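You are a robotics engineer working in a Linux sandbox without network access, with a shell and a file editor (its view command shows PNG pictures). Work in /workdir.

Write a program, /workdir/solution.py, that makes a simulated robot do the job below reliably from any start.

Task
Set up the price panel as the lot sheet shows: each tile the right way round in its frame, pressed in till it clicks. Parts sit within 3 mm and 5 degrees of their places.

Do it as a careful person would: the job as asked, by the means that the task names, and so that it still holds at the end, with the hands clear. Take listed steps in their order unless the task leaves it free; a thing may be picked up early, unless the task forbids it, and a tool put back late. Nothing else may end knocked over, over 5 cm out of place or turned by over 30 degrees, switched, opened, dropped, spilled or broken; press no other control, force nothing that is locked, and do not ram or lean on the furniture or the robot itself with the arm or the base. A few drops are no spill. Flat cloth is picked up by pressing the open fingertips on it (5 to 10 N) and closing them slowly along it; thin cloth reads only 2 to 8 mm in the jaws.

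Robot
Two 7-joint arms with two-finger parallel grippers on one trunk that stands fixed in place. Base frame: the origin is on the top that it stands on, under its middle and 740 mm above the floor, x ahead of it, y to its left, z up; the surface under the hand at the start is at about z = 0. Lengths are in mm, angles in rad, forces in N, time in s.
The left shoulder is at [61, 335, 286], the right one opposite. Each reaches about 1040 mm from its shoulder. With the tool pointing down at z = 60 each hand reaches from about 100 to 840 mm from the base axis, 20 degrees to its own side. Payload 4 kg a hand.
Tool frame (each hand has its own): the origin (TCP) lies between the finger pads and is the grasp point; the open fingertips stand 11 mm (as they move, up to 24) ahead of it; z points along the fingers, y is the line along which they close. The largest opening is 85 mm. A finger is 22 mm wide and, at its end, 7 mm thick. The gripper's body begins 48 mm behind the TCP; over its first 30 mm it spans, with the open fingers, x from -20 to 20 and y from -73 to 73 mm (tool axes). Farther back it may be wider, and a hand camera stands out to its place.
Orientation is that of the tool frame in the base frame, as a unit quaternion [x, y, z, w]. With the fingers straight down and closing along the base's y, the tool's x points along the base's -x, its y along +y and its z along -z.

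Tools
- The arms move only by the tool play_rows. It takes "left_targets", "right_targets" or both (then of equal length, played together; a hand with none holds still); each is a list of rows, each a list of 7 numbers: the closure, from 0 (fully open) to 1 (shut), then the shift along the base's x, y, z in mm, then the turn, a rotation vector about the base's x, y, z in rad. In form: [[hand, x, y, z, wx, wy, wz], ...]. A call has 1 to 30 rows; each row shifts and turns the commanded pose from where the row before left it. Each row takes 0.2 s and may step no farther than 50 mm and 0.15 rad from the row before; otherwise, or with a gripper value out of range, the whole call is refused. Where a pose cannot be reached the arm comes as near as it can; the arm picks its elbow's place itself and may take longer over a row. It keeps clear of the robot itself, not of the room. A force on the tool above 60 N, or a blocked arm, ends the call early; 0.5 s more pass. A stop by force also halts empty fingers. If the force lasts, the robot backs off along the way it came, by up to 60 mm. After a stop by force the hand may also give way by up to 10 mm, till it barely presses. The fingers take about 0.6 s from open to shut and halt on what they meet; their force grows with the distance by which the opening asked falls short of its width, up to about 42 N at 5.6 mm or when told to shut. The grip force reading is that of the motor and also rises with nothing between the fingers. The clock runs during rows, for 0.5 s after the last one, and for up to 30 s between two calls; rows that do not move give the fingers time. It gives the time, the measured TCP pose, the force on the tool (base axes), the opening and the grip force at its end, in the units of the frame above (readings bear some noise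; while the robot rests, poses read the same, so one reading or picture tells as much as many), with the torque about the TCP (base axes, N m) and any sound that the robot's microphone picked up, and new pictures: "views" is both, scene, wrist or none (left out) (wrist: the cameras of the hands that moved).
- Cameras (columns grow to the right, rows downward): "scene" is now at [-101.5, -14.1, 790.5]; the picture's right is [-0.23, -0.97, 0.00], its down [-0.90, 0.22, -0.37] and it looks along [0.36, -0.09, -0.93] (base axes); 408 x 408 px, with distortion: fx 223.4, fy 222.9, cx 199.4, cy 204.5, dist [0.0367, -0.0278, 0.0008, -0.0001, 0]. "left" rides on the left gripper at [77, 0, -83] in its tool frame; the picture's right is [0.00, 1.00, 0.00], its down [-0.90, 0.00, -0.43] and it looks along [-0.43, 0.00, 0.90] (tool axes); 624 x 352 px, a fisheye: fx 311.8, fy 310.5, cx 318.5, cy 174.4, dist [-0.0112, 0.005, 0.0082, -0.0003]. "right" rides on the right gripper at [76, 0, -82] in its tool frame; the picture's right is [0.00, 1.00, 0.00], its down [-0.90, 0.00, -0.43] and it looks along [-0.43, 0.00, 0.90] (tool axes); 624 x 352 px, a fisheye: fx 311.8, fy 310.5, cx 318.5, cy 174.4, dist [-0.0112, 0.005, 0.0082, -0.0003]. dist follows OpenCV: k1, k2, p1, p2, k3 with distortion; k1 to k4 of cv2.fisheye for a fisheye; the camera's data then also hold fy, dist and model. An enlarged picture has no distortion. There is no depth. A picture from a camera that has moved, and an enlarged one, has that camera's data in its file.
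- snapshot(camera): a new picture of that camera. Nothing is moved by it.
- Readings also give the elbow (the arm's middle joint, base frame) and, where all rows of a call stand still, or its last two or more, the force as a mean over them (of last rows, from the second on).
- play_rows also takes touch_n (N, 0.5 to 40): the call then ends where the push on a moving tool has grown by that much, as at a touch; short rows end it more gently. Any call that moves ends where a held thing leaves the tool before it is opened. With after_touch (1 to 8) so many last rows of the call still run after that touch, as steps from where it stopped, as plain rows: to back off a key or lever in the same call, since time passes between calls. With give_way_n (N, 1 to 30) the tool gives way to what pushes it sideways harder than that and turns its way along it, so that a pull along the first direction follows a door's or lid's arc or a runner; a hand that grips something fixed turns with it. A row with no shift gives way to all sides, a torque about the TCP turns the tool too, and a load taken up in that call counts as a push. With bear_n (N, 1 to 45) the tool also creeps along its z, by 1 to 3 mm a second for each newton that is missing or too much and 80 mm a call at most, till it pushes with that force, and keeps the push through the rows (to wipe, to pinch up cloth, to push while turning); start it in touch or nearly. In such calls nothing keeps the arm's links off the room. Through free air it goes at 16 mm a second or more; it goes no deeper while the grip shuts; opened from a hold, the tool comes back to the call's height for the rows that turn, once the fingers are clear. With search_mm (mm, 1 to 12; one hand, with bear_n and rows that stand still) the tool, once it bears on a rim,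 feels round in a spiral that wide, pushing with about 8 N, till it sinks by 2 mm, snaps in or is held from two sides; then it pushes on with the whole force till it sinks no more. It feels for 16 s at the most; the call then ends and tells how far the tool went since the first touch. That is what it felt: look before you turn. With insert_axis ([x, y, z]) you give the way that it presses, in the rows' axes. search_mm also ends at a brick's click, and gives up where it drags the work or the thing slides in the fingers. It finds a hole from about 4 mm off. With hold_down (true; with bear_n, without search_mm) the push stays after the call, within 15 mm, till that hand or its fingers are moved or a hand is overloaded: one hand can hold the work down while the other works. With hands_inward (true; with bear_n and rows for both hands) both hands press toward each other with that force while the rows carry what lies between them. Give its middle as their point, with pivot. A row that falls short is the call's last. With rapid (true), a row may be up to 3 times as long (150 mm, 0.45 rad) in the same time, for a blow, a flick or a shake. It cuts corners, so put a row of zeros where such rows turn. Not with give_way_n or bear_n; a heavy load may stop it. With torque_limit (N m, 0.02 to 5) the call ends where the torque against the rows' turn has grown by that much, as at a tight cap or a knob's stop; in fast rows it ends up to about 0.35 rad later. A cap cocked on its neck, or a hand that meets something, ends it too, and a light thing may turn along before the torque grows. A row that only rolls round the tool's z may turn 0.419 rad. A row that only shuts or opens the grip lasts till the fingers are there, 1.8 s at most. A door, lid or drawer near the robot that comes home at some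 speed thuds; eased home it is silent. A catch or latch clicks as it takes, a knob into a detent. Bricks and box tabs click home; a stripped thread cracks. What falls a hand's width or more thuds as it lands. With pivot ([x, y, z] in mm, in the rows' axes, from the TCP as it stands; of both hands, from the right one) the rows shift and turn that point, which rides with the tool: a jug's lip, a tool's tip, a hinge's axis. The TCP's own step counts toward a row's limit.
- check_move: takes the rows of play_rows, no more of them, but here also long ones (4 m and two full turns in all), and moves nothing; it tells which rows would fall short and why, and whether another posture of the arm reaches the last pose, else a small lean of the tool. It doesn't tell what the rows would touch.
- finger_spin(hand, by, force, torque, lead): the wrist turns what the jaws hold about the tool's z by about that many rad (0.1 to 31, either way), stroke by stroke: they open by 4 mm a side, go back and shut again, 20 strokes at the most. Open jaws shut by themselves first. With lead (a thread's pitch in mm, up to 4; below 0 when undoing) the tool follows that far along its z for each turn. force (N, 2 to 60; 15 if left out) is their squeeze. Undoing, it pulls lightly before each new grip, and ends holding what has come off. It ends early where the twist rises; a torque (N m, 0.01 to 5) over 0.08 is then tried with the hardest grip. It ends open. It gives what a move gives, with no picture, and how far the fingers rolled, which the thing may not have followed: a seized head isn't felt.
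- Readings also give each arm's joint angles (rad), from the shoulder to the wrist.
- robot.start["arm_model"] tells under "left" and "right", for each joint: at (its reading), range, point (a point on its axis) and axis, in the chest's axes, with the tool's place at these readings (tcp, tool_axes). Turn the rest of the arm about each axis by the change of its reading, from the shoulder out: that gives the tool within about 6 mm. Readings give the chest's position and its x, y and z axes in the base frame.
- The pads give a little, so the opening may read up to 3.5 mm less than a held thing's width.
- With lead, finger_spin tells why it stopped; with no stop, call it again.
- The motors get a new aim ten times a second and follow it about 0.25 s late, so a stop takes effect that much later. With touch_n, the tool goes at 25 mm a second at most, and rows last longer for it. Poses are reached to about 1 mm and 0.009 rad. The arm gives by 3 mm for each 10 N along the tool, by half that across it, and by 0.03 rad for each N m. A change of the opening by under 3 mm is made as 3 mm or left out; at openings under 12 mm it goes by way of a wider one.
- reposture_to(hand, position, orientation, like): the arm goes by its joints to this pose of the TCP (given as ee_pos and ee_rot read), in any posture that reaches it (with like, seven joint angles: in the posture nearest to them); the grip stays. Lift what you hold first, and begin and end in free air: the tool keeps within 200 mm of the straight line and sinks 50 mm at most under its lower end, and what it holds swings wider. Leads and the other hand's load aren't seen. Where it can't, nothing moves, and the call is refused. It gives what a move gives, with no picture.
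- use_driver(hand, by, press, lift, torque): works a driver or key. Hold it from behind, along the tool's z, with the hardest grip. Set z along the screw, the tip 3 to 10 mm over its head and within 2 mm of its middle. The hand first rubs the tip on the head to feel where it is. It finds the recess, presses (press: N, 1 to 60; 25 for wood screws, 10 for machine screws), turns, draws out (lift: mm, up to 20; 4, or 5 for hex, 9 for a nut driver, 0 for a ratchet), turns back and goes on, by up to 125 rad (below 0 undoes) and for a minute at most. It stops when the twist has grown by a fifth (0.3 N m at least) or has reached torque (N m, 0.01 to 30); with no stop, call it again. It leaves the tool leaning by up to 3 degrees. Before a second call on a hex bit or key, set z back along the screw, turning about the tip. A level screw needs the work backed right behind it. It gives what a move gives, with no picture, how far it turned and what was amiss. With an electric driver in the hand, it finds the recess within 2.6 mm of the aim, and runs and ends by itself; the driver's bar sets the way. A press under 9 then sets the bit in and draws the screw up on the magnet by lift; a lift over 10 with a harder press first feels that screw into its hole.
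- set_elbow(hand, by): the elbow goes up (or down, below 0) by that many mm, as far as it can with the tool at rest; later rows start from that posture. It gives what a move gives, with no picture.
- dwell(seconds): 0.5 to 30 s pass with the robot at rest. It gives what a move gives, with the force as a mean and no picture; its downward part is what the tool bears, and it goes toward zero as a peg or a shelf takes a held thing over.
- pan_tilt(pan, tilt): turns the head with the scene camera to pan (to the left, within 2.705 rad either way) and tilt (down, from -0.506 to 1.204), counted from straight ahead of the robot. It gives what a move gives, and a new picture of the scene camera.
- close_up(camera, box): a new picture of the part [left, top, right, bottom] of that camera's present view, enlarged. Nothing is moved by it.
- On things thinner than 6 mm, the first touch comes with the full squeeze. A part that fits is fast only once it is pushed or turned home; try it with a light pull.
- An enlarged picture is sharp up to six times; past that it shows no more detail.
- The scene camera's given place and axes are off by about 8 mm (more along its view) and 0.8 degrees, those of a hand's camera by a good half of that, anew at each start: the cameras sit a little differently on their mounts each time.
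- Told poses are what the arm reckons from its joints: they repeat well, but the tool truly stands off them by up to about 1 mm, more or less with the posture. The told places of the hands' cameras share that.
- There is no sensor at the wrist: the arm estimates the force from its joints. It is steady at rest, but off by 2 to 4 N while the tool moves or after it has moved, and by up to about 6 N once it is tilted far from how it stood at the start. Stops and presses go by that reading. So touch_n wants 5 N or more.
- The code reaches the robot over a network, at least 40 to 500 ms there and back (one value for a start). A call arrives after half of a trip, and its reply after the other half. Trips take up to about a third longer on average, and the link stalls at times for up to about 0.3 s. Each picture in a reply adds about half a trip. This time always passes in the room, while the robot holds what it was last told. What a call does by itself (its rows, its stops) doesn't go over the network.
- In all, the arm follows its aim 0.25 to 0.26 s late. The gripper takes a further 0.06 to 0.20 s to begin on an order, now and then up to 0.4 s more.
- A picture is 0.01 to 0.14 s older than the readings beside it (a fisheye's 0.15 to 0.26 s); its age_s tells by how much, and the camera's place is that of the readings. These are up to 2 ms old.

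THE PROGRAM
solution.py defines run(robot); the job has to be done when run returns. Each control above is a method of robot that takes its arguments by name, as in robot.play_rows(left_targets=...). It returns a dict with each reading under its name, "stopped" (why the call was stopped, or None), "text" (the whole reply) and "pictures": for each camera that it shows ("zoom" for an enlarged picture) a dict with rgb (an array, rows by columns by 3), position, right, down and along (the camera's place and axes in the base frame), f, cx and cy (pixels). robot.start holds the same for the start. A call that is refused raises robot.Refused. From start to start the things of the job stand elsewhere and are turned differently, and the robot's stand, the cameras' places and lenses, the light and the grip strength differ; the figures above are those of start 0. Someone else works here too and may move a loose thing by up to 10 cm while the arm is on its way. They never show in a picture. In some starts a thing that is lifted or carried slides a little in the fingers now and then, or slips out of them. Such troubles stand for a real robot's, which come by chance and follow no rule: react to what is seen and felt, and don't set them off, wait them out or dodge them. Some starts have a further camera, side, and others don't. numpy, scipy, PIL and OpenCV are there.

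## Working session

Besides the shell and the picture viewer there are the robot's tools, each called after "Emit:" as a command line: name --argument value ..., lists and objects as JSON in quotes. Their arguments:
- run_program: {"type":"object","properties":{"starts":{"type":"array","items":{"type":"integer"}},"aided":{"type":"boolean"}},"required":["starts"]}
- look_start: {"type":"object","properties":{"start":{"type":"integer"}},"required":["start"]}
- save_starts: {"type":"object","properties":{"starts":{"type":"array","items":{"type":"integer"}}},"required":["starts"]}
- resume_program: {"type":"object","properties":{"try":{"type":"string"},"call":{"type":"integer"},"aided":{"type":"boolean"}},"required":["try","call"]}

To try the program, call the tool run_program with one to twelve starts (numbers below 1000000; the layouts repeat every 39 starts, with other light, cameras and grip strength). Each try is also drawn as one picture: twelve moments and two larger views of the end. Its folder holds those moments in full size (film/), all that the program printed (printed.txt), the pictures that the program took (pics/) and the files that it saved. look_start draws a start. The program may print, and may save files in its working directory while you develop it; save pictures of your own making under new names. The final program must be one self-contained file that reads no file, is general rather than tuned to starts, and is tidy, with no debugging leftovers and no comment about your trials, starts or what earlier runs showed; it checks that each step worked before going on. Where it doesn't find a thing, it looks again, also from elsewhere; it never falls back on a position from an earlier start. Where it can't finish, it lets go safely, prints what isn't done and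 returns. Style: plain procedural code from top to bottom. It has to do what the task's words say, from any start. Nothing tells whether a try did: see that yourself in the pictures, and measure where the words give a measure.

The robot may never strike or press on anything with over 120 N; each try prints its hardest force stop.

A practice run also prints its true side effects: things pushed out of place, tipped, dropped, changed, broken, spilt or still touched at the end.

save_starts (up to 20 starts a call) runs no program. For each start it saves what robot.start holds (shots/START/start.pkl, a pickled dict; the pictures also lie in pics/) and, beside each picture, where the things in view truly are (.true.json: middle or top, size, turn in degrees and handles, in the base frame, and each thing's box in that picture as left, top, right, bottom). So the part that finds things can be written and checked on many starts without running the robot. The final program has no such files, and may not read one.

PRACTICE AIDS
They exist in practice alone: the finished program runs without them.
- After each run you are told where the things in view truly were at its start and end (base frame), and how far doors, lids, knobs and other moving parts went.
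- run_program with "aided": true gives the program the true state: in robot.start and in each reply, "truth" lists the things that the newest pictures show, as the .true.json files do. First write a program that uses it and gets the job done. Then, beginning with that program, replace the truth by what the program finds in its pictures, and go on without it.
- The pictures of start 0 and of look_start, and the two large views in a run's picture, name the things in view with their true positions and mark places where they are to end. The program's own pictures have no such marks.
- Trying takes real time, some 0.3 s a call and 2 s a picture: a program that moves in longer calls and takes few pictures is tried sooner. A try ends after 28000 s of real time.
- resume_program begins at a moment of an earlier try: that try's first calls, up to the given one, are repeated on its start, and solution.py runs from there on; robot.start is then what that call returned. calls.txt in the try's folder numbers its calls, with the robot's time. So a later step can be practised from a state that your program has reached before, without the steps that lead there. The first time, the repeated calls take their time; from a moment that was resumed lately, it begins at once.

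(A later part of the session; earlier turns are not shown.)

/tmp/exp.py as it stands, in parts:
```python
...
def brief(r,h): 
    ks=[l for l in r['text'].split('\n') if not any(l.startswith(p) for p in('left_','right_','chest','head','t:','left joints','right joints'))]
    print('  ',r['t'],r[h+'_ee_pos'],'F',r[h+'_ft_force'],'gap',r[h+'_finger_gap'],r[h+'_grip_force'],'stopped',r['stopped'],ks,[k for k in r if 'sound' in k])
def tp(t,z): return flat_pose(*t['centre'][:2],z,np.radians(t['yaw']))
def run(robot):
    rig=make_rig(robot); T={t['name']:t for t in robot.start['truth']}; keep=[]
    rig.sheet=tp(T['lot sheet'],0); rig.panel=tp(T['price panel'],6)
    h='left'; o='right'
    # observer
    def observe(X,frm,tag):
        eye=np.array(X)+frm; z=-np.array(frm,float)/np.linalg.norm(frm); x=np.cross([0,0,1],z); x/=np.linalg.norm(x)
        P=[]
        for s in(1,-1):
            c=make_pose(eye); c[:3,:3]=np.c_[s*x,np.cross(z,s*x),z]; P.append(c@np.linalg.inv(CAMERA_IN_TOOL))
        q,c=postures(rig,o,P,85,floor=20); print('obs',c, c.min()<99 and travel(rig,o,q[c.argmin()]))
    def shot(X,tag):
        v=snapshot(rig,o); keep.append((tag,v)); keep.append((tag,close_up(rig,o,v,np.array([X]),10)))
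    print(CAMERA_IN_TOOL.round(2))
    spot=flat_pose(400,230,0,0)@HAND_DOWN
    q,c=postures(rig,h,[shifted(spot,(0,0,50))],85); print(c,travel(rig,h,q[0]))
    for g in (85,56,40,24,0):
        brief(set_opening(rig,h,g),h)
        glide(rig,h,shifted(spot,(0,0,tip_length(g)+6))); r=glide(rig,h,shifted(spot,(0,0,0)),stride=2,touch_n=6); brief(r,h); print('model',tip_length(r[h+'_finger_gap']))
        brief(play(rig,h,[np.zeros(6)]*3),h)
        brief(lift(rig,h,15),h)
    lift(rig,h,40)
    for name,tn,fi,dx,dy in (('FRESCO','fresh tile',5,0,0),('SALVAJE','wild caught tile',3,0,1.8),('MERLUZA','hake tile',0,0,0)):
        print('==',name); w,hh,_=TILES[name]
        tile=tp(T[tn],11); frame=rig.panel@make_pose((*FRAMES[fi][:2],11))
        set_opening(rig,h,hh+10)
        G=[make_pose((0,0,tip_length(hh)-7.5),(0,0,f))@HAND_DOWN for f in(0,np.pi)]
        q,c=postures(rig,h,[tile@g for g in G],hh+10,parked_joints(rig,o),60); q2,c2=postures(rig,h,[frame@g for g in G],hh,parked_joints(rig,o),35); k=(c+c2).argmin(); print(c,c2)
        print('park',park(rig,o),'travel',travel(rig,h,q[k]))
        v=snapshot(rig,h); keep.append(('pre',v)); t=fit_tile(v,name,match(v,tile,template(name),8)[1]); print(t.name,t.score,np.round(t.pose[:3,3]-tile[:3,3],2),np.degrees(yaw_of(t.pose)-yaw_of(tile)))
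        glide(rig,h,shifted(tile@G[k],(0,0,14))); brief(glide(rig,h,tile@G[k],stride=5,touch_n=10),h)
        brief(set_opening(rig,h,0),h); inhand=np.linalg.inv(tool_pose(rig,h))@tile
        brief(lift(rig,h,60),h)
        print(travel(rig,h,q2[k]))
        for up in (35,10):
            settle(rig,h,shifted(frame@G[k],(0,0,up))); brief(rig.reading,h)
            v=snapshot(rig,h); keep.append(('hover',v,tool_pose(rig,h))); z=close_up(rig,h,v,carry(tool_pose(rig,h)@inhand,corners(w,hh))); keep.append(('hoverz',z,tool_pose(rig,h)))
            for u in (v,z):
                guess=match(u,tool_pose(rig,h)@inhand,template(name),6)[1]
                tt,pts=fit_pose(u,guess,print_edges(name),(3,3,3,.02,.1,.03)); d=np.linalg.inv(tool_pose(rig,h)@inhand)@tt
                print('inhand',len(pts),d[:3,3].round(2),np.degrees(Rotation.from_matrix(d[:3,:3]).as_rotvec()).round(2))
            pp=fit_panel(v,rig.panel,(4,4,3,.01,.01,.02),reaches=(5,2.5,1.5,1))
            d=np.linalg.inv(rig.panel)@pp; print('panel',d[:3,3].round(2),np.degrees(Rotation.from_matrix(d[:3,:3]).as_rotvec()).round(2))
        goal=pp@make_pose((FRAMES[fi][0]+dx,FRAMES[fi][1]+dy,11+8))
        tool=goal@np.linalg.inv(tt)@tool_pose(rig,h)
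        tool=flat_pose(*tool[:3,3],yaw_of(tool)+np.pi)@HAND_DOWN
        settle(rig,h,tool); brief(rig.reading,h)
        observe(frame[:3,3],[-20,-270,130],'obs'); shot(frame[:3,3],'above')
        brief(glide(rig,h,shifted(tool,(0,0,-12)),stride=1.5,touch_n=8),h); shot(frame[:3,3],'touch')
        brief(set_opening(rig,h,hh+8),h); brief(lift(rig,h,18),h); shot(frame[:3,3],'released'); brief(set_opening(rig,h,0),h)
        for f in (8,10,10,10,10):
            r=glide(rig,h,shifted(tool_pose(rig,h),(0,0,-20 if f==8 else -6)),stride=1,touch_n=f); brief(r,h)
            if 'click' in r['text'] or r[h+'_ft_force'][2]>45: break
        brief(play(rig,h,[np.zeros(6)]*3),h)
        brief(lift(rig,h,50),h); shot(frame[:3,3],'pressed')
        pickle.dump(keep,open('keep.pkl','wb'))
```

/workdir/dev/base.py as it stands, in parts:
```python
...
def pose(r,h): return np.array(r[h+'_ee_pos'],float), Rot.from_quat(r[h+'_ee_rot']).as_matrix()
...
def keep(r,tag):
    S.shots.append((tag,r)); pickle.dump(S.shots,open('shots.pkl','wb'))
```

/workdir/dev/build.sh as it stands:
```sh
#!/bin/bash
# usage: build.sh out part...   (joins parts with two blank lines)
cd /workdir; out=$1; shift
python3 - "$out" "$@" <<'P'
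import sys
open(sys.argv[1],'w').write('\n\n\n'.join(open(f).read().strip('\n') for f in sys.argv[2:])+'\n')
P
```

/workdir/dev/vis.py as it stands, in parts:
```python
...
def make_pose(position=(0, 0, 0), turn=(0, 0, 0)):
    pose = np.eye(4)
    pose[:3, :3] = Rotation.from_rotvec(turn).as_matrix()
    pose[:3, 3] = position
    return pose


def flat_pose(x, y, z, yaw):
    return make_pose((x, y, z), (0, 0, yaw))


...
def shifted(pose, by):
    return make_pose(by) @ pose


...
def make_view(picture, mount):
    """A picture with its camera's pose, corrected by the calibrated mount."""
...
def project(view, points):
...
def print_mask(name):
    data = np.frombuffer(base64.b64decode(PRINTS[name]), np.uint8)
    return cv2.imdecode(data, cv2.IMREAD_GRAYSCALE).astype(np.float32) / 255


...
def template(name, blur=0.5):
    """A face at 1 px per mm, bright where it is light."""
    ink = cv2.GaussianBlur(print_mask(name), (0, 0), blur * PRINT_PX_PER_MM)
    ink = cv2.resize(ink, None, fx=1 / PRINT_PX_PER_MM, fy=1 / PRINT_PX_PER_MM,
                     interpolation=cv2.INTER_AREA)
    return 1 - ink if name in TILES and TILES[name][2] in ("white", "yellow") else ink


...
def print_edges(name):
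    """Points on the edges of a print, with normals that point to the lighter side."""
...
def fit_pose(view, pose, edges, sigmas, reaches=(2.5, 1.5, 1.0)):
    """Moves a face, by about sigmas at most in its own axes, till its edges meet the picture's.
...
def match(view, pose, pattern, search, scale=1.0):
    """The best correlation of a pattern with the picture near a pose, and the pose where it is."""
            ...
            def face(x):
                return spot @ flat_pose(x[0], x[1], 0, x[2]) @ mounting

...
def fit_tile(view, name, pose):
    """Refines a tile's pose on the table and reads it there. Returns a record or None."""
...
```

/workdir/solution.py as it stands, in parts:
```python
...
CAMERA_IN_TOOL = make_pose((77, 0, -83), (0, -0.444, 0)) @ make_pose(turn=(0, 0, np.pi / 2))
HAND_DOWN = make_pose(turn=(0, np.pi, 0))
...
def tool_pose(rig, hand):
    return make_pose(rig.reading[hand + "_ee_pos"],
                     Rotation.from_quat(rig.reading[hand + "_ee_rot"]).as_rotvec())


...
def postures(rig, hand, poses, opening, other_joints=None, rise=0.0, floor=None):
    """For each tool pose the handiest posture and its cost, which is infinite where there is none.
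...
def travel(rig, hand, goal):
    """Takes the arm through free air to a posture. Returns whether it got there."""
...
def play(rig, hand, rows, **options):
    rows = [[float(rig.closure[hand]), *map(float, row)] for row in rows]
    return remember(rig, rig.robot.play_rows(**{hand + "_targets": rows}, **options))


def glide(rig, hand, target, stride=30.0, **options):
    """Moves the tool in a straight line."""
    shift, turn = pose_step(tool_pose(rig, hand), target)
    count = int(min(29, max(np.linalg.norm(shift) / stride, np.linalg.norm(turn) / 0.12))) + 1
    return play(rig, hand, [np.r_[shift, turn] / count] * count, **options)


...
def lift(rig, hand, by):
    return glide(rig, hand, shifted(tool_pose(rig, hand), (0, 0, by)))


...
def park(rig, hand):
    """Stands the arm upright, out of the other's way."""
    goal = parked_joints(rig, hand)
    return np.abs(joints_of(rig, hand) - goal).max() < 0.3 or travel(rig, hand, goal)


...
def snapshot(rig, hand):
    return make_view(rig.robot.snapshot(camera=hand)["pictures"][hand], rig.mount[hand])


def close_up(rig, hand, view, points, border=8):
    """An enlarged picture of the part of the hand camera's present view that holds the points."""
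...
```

View /tmp/a.png

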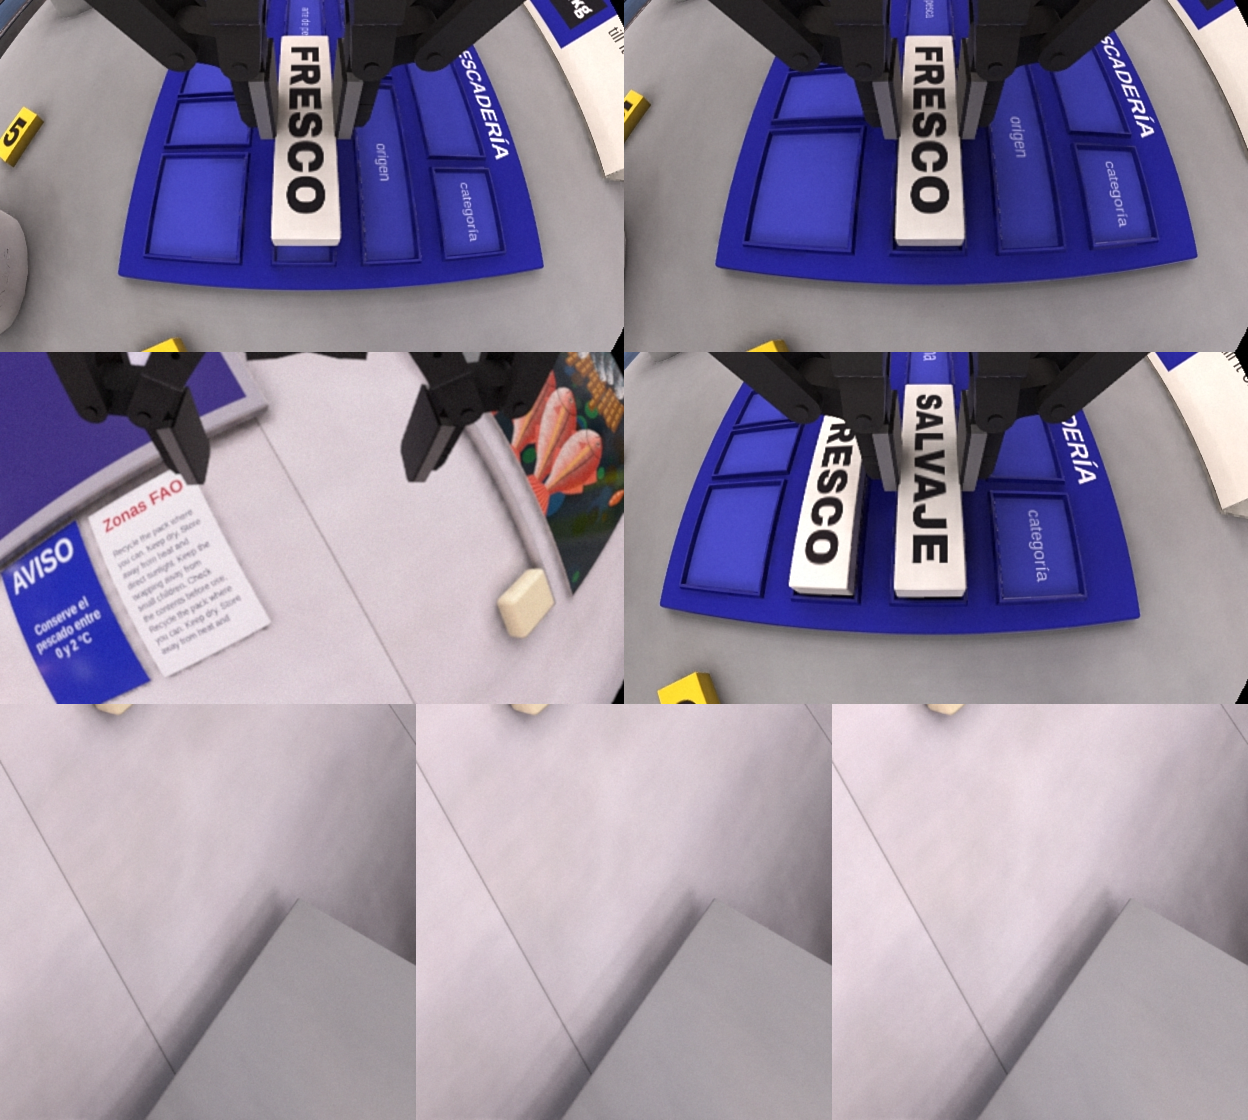

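```bash
cd /workdir
dev/build.sh dev/vis.py dev/parts/[0-4]* dev/parts/90*; cat > /tmp/h.py <<'E'
import sys,pickle; sys.path.insert(0,'dev')
from vis import *
k=[x for x in pickle.load(open('runs/006_start0/keep.pkl','rb')) if x[0].startswith('hover')]
for d in (0,-.5,.5):
  for i,name in((0,'FRESCO'),(4,'SALVAJE'),(8,'MERLUZA')):
    P=[]
    for _,v,tool in k[i:i+2]:
        v=SimpleNamespace(**vars(v)); v.centre=v.centre+d
        best=max((match(v,tool@make_pose((0,0,16),(0,0,f))@HAND_DOWN,template(name),8) for f in(0,np.pi)),key=lambda m:m[0])[1]
        P.append(fit_pose(v,best,print_edges(name),(3,3,3,.02,.1,.03))[0])
    e=np.linalg.inv(P[0])@P[1]; print(d,name,e[:3,3].round(2),np.degrees(Rotation.from_matrix(e[:3,:3]).as_rotvec()).round(2))
E
python3 /tmp/h.py
python3 - <<'E'
s=open('/tmp/exp.py').read()
a=s.index("    print(CAMERA_IN_TOOL"); b=s.index("    for name,tn")
s=s[:a]+s[b:]
s=s.replace("(('FRESCO','fresh tile',5,0,0),('SALVAJE','wild caught tile',3,0,1.8),('MERLUZA','hake tile',0,0,0))","(('FRESCO','fresh tile',5,0,0),('SALVAJE','wild caught tile',3,0,1.8),('MERLUZA','hake tile',0,0,0),('ANZUELO','line caught tile',4,2.6,0),('FAO 27','northern zone tile',2,0,-1.2))")
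s=s.replace("for up in (35,10):","for up in (25,):")
s=s.replace("observe(frame[:3,3],[-20,-270,130],'obs'); shot(frame[:3,3],'above')","")
s=s.replace("; shot(frame[:3,3],'touch')","").replace("; shot(frame[:3,3],'released')","").replace("shot(frame[:3,3],'pressed')","keep.append(('after',snapshot(rig,h)))")
a=s.index("        for f in (8,10"); b=s.index("        brief(play(rig,h,[np.zeros(6)]*3),h)\n        brief(lift(rig,h,50)")
s=s[:a]+"""        r=glide(rig,h,shifted(tool_pose(rig,h),(0,0,-20)),stride=2,touch_n=8); brief(r,h)
        if name in('FRESCO','SALVAJE'):
            for f in (15,25,33,40):
                r=glide(rig,h,shifted(tool_pose(rig,h),(0,0,-18)),stride=1.5,touch_n=f); print(f); brief(r,h)
                if 'click' in r['text']: print(r); break
        else:
            r=play(rig,h,[np.zeros(6)]*12,bear_n=45); brief(r,h)
"""+s[b:]
s=s.replace("print(r); break","print({k:v for k,v in r.items() if k not in('truth','text') and '_' not in k}); break").replace("'stopped',r['stopped'],ks","[k[:110] for k in ks]")
s=s.replace("    h='left'; o='right'","    h='left'; o='right'; lift(rig,h,60)")
s+="""    park(rig,h); h='right'
    eye=make_pose((150,-150,330)); 
    P=[]
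    for a in np.arange(0,6.28,.5):
        for d in([0,0,1],[.3,0,1],[.3,.2,1],[.5,.2,1]):
            z=-np.array(d)/np.linalg.norm(d); x=np.cross([np.cos(a),np.sin(a),0],z); x/=np.linalg.norm(x); c=make_pose(np.array([42,-220,11])-z*330); c[:3,:3]=np.c_[x,np.cross(z,x),z]; P.append(c@np.linalg.inv(CAMERA_IN_TOOL))
    q,c=postures(rig,h,P,85,floor=20); print(c.round(1)); print(travel(rig,h,q[c.argmin()]))
    v=snapshot(rig,h); z=close_up(rig,h,v,np.array([[42,-220,11.]]),30); keep.append(('five',z)); pickle.dump(keep,open('keep.pkl','wb'))
"""
open('/tmp/exp2.py','w').write(s)
E
dev/build.sh solution.py dev/parts/[0-4]* /tmp/exp2.py dev/parts/90*
```

```text
0 FRESCO [-0.46 -0.23 -0.3 ] [-0.16  0.45  0.01]
0 SALVAJE [-0.39 -0.25 -0.11] [-0.19  0.37  0.03]
0 MERLUZA [-0.22 -0.19  0.01] [0.11 0.23 0.02]
-0.5 FRESCO [-0.38 -0.11 -0.41] [-0.23  0.37 -0.01]
-0.5 SALVAJE [-0.25 -0.12 -0.14] [-0.14  0.22 -0.  ]
-0.5 MERLUZA [-0.15 -0.11 -0.03] [0.15 0.18 0.  ]
0.5 FRESCO [-0.71 -0.37 -0.43] [-0.19  0.65  0.07]
0.5 SALVAJE [-0.48 -0.37 -0.01] [-0.17  0.42  0.06]
0.5 MERLUZA [-0.3  -0.27  0.05] [0.15 0.3  0.04]
```

Emit:
run_program --starts '[0]' --aided true

```text
start 0: the program ran to its end; ended at 232 s after 145 calls; force stops 2, the hardest at 62 N; side effects: none; picture: runs/007_start0/film.png
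truly, at the start (base frame, mm): price panel middle [297.0, -178.0, 6.0], turned -87.0 degrees; hake tile middle [245.0, 72.0, 6.0], turned -84.0 degrees; grade tile middle [477.0, -464.0, 6.0], turned -127.0 degrees; northern zone tile middle [298.0, 349.0, 6.0], turned -154.0 degrees; wild caught tile middle [413.0, 23.0, 6.0], turned 1.0 degrees; line caught tile middle [430.0, 120.0, 6.0], turned -142.0 degrees; fresh tile middle [321.0, 113.0, 6.0], turned -80.0 degrees; number one tile middle [287.0, -438.0, 6.0], turned -112.0 degrees; number two tile middle [134.0, -575.0, 6.0], turned 58.0 degrees; number nine tile middle [223.0, -361.0, 6.0], turned 33.0 degrees; number five tile middle [42.0, -220.0, 6.0], turned -21.0 degrees; unit tile middle [386.0, -385.0, 6.0], turned -77.0 degrees; lot sheet middle [621.0, -25.0, 133.0], turned -92.0 degrees; sea bass tile middle [175.0, 90.0, 6.0], turned -90.0 degrees; number three tile middle [265.0, -520.0, 6.0], turned -91.0 degrees; number seven tile middle [180.0, -440.0, 6.0], turned -88.0 degrees
truly, at the end (base frame, mm): price panel middle [298.0, -180.0, 6.0], turned -87.0 degrees; hake tile middle [365.0, -147.0, 14.0], turned -87.0 degrees; grade tile middle [477.0, -464.0, 6.0], turned -127.0 degrees; northern zone tile middle [316.0, -120.0, 14.0], turned -87.0 degrees; wild caught tile middle [323.0, -237.0, 14.0], turned -87.0 degrees; line caught tile middle [274.0, -122.0, 14.0], turned -87.0 degrees; fresh tile middle [281.0, -239.0, 14.0], turned -86.0 degrees; number one tile middle [287.0, -438.0, 6.0], turned -112.0 degrees; number two tile middle [134.0, -575.0, 6.0], turned 58.0 degrees; number nine tile middle [223.0, -361.0, 6.0], turned 33.0 degrees; number five tile middle [42.0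, -220.0, 6.0], turned -21.0 degrees; unit tile middle [386.0, -385.0, 6.0], turned -77.0 degrees; number seven tile middle [180.0, -440.0, 6.0], turned -88.0 degrees; sea bass tile middle [175.0, 90.0, 6.0], turned -90.0 degrees; number three tile middle [265.0, -520.0, 6.0], turned -91.0 degrees
ose now li'] []
   174.0 [274.8, -123.4, 42.9] F [-6.1, 14.4, 45.9] gap 0.0 31.7 ['heard: snap', 'stops so far: 2, the hardest at 62 N'] []
   175.3 [274.9, -123.4, 42.9] F [-6.0, 14.3, 46.0] gap 0.0 32.4 ['stops so far: 2, the hardest at 62 N'] []
   176.5 [275.4, -123.2, 69.9] F [-0.5, -0.2, 0.4] gap 0.0 33.8 ['stops so far: 2, the hardest at 62 N'] []
== FAO 27
[inf inf] [0.76283282 0.02261125]
park True travel True
FAO 27 0.9850943684577942 [ 0.21 -0.37 -0.  ] 0.7710263839733941
   186.1 [297.7, 348.6, 27.2] F [-0.2, -0.8, 2.7] gap 34.0 0.0 ['stops so far: 2, the hardest at 62 N'] []
   187.2 [297.9, 348.7, 27.6] F [-0.1, -0.9, 2.9] gap 23.9 42.2 ['stops so far: 2, the hardest at 62 N'] []
   188.4 [297.4, 348.5, 87.4] F [0.7, -0.3, -0.4] gap 23.9 42.1 ['stops so far: 2, the hardest at 62 N'] []
True
   199.7 [314.8, -119.0, 58.7] F [0.7, 0.2, 0.8] gap 23.9 41.9 ['stops so far: 2, the hardest at 62 N'] []
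inhand 499 [ 1.37  0.92 -1.57] [ 0.31 -0.48  0.61]
inhand 500 [ 1.33  1.14 -1.18] [ 0.31 -0.31  0.55]
panel [2.91 2.58 0.23] [ 0.2  -0.11  0.35]
   203.3 [315.4, -120.0, 43.5] F [-0.1, -0.1, 0.8] gap 23.9 41.6 ['stops so far: 2, the hardest at 62 N'] []
   205.5 [315.7, -120.4, 36.8] F [1.2, 0.0, 3.4] gap 23.9 41.3 ['stops so far: 2, the hardest at 62 N', 'stopped in row 7 (left hand): the force on the tool changed by as much as was asked; the commanded pose now li'] []
   206.7 [315.4, -120.4, 36.6] F [0.9, -0.1, 3.0] gap 31.5 0.1 ['stops so far: 2, the hardest at 62 N'] []
   207.6 [315.2, -120.3, 55.1] F [-0.2, -0.6, -0.4] gap 31.5 0.1 ['stops so far: 2, the hardest at 62 N'] []
   208.9 [315.4, -120.1, 54.8] F [-0.3, -0.6, -0.4] gap 0.0 33.6 ['stops so far: 2, the hardest at 62 N'] []
   211.5 [315.6, -120.7, 44.1] F [0.5, 0.3, 1.6] gap 0.0 31.3 ['stops so far: 2, the hardest at 62 N', 'stopped in row 9 (left hand): the force on the tool changed by as much as was asked; the commanded pose now li'] []
   214.7 [316.0, -120.5, 42.8] F [-6.9, 13.5, 45.5] gap 0.0 31.3 ['heard: snap', 'stops so far: 2, the hardest at 62 N'] []
   216.0 [316.0, -120.5, 42.8] F [-6.8, 13.4, 45.5] gap 0.0 32.0 ['stops so far: 2, the hardest at 62 N'] []
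   217.2 [315.4, -120.3, 69.0] F [0.6, 0.6, -0.3] gap 0.0 34.2 ['stops so far: 2, the hardest at 62 N'] []
[inf 1.3 0.4 0.4 2.1 1.1 0.6 0.8 1.3 1.4 1.1 1.1 1.7 1.4 1.3 1.3 2.8 1.3
 1.3 1.2 2.8 2.9 1.2 1.1 3.1 inf 1.7 1.3 inf inf 3.3 2.2 inf inf 3.2 2.1
 inf inf inf 1.7 inf inf 3.  1.6 inf inf 2.2 0.7 inf 2.2 0.7 0.4]
True
```

```bash
cd /workdir; sed -E "s/'stops so far[^']*',? ?//; s/stopped in row ([0-9]+) \(left hand\): the force on the tool changed[^']*/TOUCH \1/; s/\[\] \[\]//" runs/007_start0/printed.txt | cut -c1-200 | head -84 | grep -v -E "^(True|park|\[)"
```

```text
== FRESCO
FRESCO 0.9887290000915527 [ 0.5   1.81 -0.  ] -0.0773639123070612
   18.8 [321.7, 113.1, 27.5] F [0.0, 0.2, 0.9] gap 33.6 0.1 
   20.2 [321.8, 113.3, 27.4] F [-0.1, 0.4, 1.5] gap 23.9 42.1 
   21.5 [321.3, 113.9, 88.3] F [0.8, 0.4, 0.1] gap 23.9 41.7 
   27.8 [279.2, -238.0, 58.1] F [0.6, 1.0, 0.4] gap 23.9 42.0 
inhand 497 [-2.57  1.32 -3.9 ] [0.06 0.05 0.09]
inhand 500 [-2.75  1.11 -3.87] [-0.06  0.05  0.1 ]
panel [-2.78  0.42  0.67] [-0.07  0.15  0.06]
   31.5 [279.1, -238.0, 45.9] F [0.3, 1.3, 1.0] gap 23.9 42.2 
   34.4 [279.0, -237.2, 39.3] F [0.3, 0.2, 2.0] gap 23.9 41.2 ['TOUCH 9'] []
   35.8 [278.9, -237.2, 39.2] F [0.2, 0.3, 1.4] gap 31.5 0.1 
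   36.7 [278.9, -237.4, 57.5] F [0.3, -0.6, 0.9] gap 31.5 0.0 
   38.0 [278.8, -237.4, 57.3] F [0.3, -0.4, 1.8] gap 0.0 33.3 
   41.2 [278.6, -237.4, 44.1] F [-0.2, 0.7, 2.2] gap 0.0 33.7 ['TOUCH 11'] []
15
   43.7 [278.7, -237.8, 44.0] F [0.6, 0.0, 1.9] gap 0.0 32.4 ['TOUCH 9'] []
25
   46.9 [278.5, -237.0, 43.0] F [0.5, -0.3, 1.6] gap 0.0 33.8 ['heard: snap', 'TOUCH 12'] []
33
   50.3 [278.6, -237.2, 42.8] F [-4.0, 11.6, 29.8] gap 0.0 32.4 
40
   53.6 [278.5, -237.3, 43.0] F [0.0, 1.8, 3.3] gap 0.0 34.0 ['stopped in row 13 (left hand): the force on the tool passed its limit at 62 N (the readings are from after the'] []
   54.9 [278.5, -237.3, 43.0] F [-0.1, 0.9, 2.4] gap 0.0 31.9 
   56.1 [278.8, -236.8, 92.3] F [0.8, 0.0, -0.7] gap 0.0 33.8 
== SALVAJE
SALVAJE 0.9844298362731934 [ 0.1   0.01 -0.  ] 0.2645627288796669
   64.7 [413.4, 23.6, 27.0] F [0.5, 0.0, 1.4] gap 34.0 0.1 
   66.2 [413.3, 23.3, 27.2] F [0.2, 0.3, 0.7] gap 23.9 42.0 
   67.6 [413.5, 22.9, 88.4] F [0.5, -0.3, -0.6] gap 23.9 41.7 
   74.5 [320.5, -235.1, 58.1] F [0.0, -0.1, 0.0] gap 23.9 41.4 
inhand 500 [-2.01  1.85 -0.98] [-0.36  0.03  0.44]
inhand 500 [-2.15  1.6  -0.58] [ 0.09 -0.08  0.47]
panel [-2.64  0.67  0.56] [0.   0.12 0.03]
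   78.2 [322.1, -235.7, 42.9] F [-1.0, 0.2, 0.4] gap 23.9 41.9 
   80.9 [322.6, -235.4, 36.6] F [-1.0, 0.5, 1.8] gap 23.9 41.6 ['TOUCH 9'] []
   82.5 [322.4, -235.2, 36.4] F [0.3, 0.1, 0.2] gap 31.5 0.1 
   83.5 [322.6, -235.2, 54.0] F [0.0, -0.3, 0.5] gap 31.5 0.1 
   84.8 [322.6, -235.4, 54.1] F [0.1, -0.5, 0.8] gap 0.0 34.1 
   87.5 [322.2, -235.1, 44.0] F [0.2, 0.2, 2.2] gap 0.0 33.9 ['TOUCH 10'] []
15
   89.9 [322.3, -235.3, 44.0] F [-0.3, 0.2, 2.5] gap 0.0 33.8 ['TOUCH 8'] []
25
   93.3 [321.9, -235.0, 42.7] F [0.3, -0.4, 2.0] gap 0.0 33.3 ['heard: snap', 'TOUCH 13'] []
33
   96.6 [322.0, -235.1, 42.6] F [-4.8, 11.1, 29.5] gap 0.0 32.1 
40
   100.0 [322.1, -235.2, 42.7] F [0.5, 0.2, 1.9] gap 0.0 34.4 ['stopped in row 13 (left hand): the force on the tool passed its limit at 61 N (the readings are from after the'] []
   101.3 [322.1, -235.2, 42.7] F [0.9, -0.5, 1.0] gap 0.0 33.4 
   102.5 [323.0, -234.9, 92.7] F [0.5, -0.7, -0.7] gap 0.0 33.6 
== MERLUZA
MERLUZA 0.9863491654396057 [ 0.87  1.28 -0.  ] -0.2156126182040592
   111.0 [244.8, 71.8, 26.9] F [0.6, 0.1, 2.2] gap 44.4 0.0 
   112.9 [244.8, 71.7, 27.0] F [1.4, 0.0, 2.0] gap 34.5 41.7 
   114.2 [244.7, 71.8, 87.8] F [0.9, -0.1, -0.7] gap 34.5 42.2 
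   120.2 [363.3, -145.8, 57.7] F [-0.3, 0.1, -0.1] gap 34.0 41.5 
inhand 484 [-2.22  0.72 -0.85] [-0.29  0.33 -0.12]
inhand 500 [-2.31  0.53 -0.75] [-0.16  0.18 -0.07]
panel [-1.9   1.79  0.66] [0.06 0.01 0.28]
   123.9 [364.9, -145.9, 42.6] F [0.8, 0.8, 0.5] gap 34.0 41.7 
   126.5 [364.5, -145.9, 36.2] F [-0.3, -0.7, 2.2] gap 34.0 41.7 ['TOUCH 9'] []
   127.6 [364.4, -145.8, 36.0] F [0.2, -0.8, 1.5] gap 42.1 0.0 
   128.6 [364.0, -146.1, 54.9] F [1.3, 0.5, 0.2] gap 42.1 0.0 
   129.9 [364.3, -146.1, 54.5] F [0.4, 0.9, -0.3] gap 0.0 34.2 
   132.5 [364.3, -145.8, 44.3] F [0.5, 1.1, 3.1] gap 0.0 33.3 ['TOUCH 9'] []
   135.6 [364.4, -145.8, 42.8] F [-8.4, 15.6, 45.8] gap 0.0 32.0 ['heard: snap', ] []
   137.0 [364.4, -145.8, 42.8] F [-8.3, 15.6, 45.9] gap 0.0 32.4 
   138.1 [364.5, -145.9, 67.2] F [0.2, 0.2, 0.4] gap 0.0 33.0 
== ANZUELO
ANZUELO 0.9849779009819031 [ 1.61  1.15 -0.  ] 0.523973871016734
   147.9 [429.8, 119.5, 26.9] F [1.2, 0.9, 1.9] gap 34.0 0.0 
   149.2 [429.5, 119.6, 27.0] F [0.5, 0.3, 2.4] gap 23.9 41.8 
   150.6 [429.4, 119.3, 87.6] F [0.4, -1.0, -1.1] gap 23.9 41.4 
```

```bash
cd /workdir
sed -i 's/^PANEL_FLOOR = .*/PANEL_FLOOR = 8.0/' dev/parts/00_head.py
dev/build.sh dev/vis.py dev/parts/[0-4]* dev/parts/90*
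cat > /tmp/five.py <<'E'
import sys,pickle; sys.path.insert(0,'dev')
import vis, mkfaces, numpy as np
v=pickle.load(open('runs/007_start0/keep.pkl','rb'))[-1][1]
P=v.pose@vis.make_pose((0,0,-12.5))
p=dict(position=P[:3,3],right=P[:3,0],down=P[:3,1],along=P[:3,2],f=v.focal[0],cx=v.centre[0],cy=v.centre[1],rgb=v.rgb)
F=pickle.load(open('dev/faces8.pkl','rb'))
import cv2; cv2.imwrite('/tmp/a.png',v.rgb[::2,::2,::-1].astype(np.uint8))
print(P[:3,3],P[:3,2])
a=mkfaces.face(p,dict(name='number five tile',centre=[42,-220,6],yaw=-21,size=[30,46,11]))
t=vis.print_mask('5'); b=cv2.resize(a.astype(np.float32),t.shape[::-1],interpolation=cv2.INTER_AREA); print('shift vs sheet',cv2.phaseCorrelate(t,b))
np.save('/tmp/five.npy',a)
sh=pickle.load(open('runs/005_start0/shots.pkl','rb'))
N={'hake tile':'MERLUZA','grade tile':'EXTRA','northern zone tile':'FAO 27','wild caught tile':'SALVAJE','line caught tile':'ANZUELO','fresh tile':'FRESCO','number one tile':'1','number two tile':'2','number three tile':'3','number nine tile':'9','unit tile':'EUR/kg'}
import json
T={t['name']:t for t in json.load(open('shots/0/pics/000_scene.true.json'))['things']}
for i,(tag,r) in enumerate(sh):
    if tag[0]=='v' and tag[2:] in N:
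        n=N[tag[2:]]; t=T[tag[2:]]; pic=list(r['pictures'].values())[0]; m=vis.make_pose((0,0,-12.5 if 'right' in r['pictures'] else -2))
        a=vis.make_view(pic,m); z=vis.make_view(sh[i+1][1]['pictures']['zoom'],m); z.centre-=.5
        g=vis.flat_pose(*t['centre'][:2],11,np.radians(t['yaw']))
        pa=vis.fit_tile(a,n,vis.match(a,g,vis.template(n),8)[1]).pose; pz=vis.fit_tile(z,n,pa).pose
        print(n,(vis.project(a,pa[:3,3])-vis.project(a,pz[:3,3])).round(2))
E
python3 /tmp/five.py
```

```text
[ 191.9  -159.48  311.6 ] [-0.44 -0.18 -0.88]
number five tile [33.51 48.61 33.4  48.62] ink box [-14.    11.75  20.25 -22.  ] rgb [139.09 109.88  52.95] 234.08813
shift vs sheet ((-3.5236584593716387, 4.232749692287086), -0.47520488397574717)
ANZUELO [-0.72 -0.4 ]
SALVAJE [-0.66 -0.63]
FRESCO [-0.48 -0.92]
FAO 27 [-0.72 -0.67]
MERLUZA [-0.8  -0.81]
EXTRA [-0.71 -0.57]
EUR/kg [-0.79 -0.89]
1 [-0.51 -0.8 ]
3 [-0.5  -0.72]
9 [-0.7  -0.64]
2 [-1.17 -0.99]
```

View /tmp/a.png

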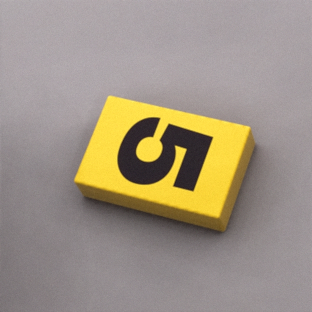

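```bash
cd /workdir; ls -la . dev dev/parts runs; wc -l dev/parts/*
```

```text
.:
total 88
drwxr-xr-x  7 agent agent  4096 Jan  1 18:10 .
drwxr-xr-x 22 root  root   4096 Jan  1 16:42 ..
drwxr-xr-x  3 agent agent  4096 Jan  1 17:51 dev
drwxr-xr-x  2 agent agent  4096 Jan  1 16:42 pics
drwxr-xr-x  7 agent agent  4096 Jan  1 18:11 runs
drwxr-xr-x 42 agent agent  4096 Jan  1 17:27 shots
-rw-r--r--  1 agent agent 53483 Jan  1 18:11 solution.py
drwxr-xr-x  3 agent agent  4096 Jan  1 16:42 start0

dev:
total 97276
drwxr-xr-x 3 agent agent     4096 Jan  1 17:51 .
drwxr-xr-x 7 agent agent     4096 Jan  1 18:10 ..
-rw-r--r-- 1 agent agent     1028 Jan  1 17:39 base.py
-rwxr-xr-x 1 agent agent      245 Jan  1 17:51 build.sh
-rw-r--r-- 1 agent agent  8884196 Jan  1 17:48 faces8.pkl
-rw-r--r-- 1 agent agent     1562 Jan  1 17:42 kin.py
-rw-r--r-- 1 agent agent     2806 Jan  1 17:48 mkfaces.py
-rw-r--r-- 1 agent agent     3109 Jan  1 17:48 mkpanel.py
-rw-r--r-- 1 agent agent     1824 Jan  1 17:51 mkprints.py
-rw-r--r-- 1 agent agent     1139 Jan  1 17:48 off.py
-rw-r--r-- 1 agent agent 45312128 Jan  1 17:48 panel8.npy
drwxr-xr-x 2 agent agent     4096 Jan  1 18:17 parts
-rw-r--r-- 1 agent agent 45312128 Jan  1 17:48 sheet8.npy
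-rw-r--r-- 1 agent agent      160 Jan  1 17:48 sheetq.npy
-rw-r--r-- 1 agent agent     1865 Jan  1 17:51 tvis.py
-rw-r--r-- 1 agent agent    48657 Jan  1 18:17 vis.py

dev/parts:
total 68
drwxr-xr-x 2 agent agent  4096 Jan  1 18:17 .
drwxr-xr-x 3 agent agent  4096 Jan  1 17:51 ..
-rw-r--r-- 1 agent agent  1579 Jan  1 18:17 00_head.py
-rw-r--r-- 1 agent agent  2067 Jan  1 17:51 10_geom.py
-rw-r--r-- 1 agent agent 15987 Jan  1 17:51 20_vision.py
-rw-r--r-- 1 agent agent 15857 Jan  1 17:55 30_arms.py
-rw-r--r-- 1 agent agent   748 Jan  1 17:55 40_look.py
-rw-r--r-- 1 agent agent 12409 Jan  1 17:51 90_prints.py

runs:
total 28
drwxr-xr-x 7 agent agent 4096 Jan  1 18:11 .
drwxr-xr-x 7 agent agent 4096 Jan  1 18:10 ..
drwxr-xr-x 3 agent agent 4096 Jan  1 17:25 002_start1
drwxr-xr-x 4 agent agent 4096 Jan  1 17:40 004_start0
drwxr-xr-x 4 agent agent 4096 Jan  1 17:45 005_start0
drwxr-xr-x 4 agent agent 4096 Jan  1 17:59 006_start0
drwxr-xr-x 4 agent agent 4096 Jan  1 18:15 007_start0
   43 dev/parts/00_head.py
   56 dev/parts/10_geom.py
  332 dev/parts/20_vision.py
  323 dev/parts/30_arms.py
   14 dev/parts/40_look.py
  146 dev/parts/90_prints.py
  914 total
```

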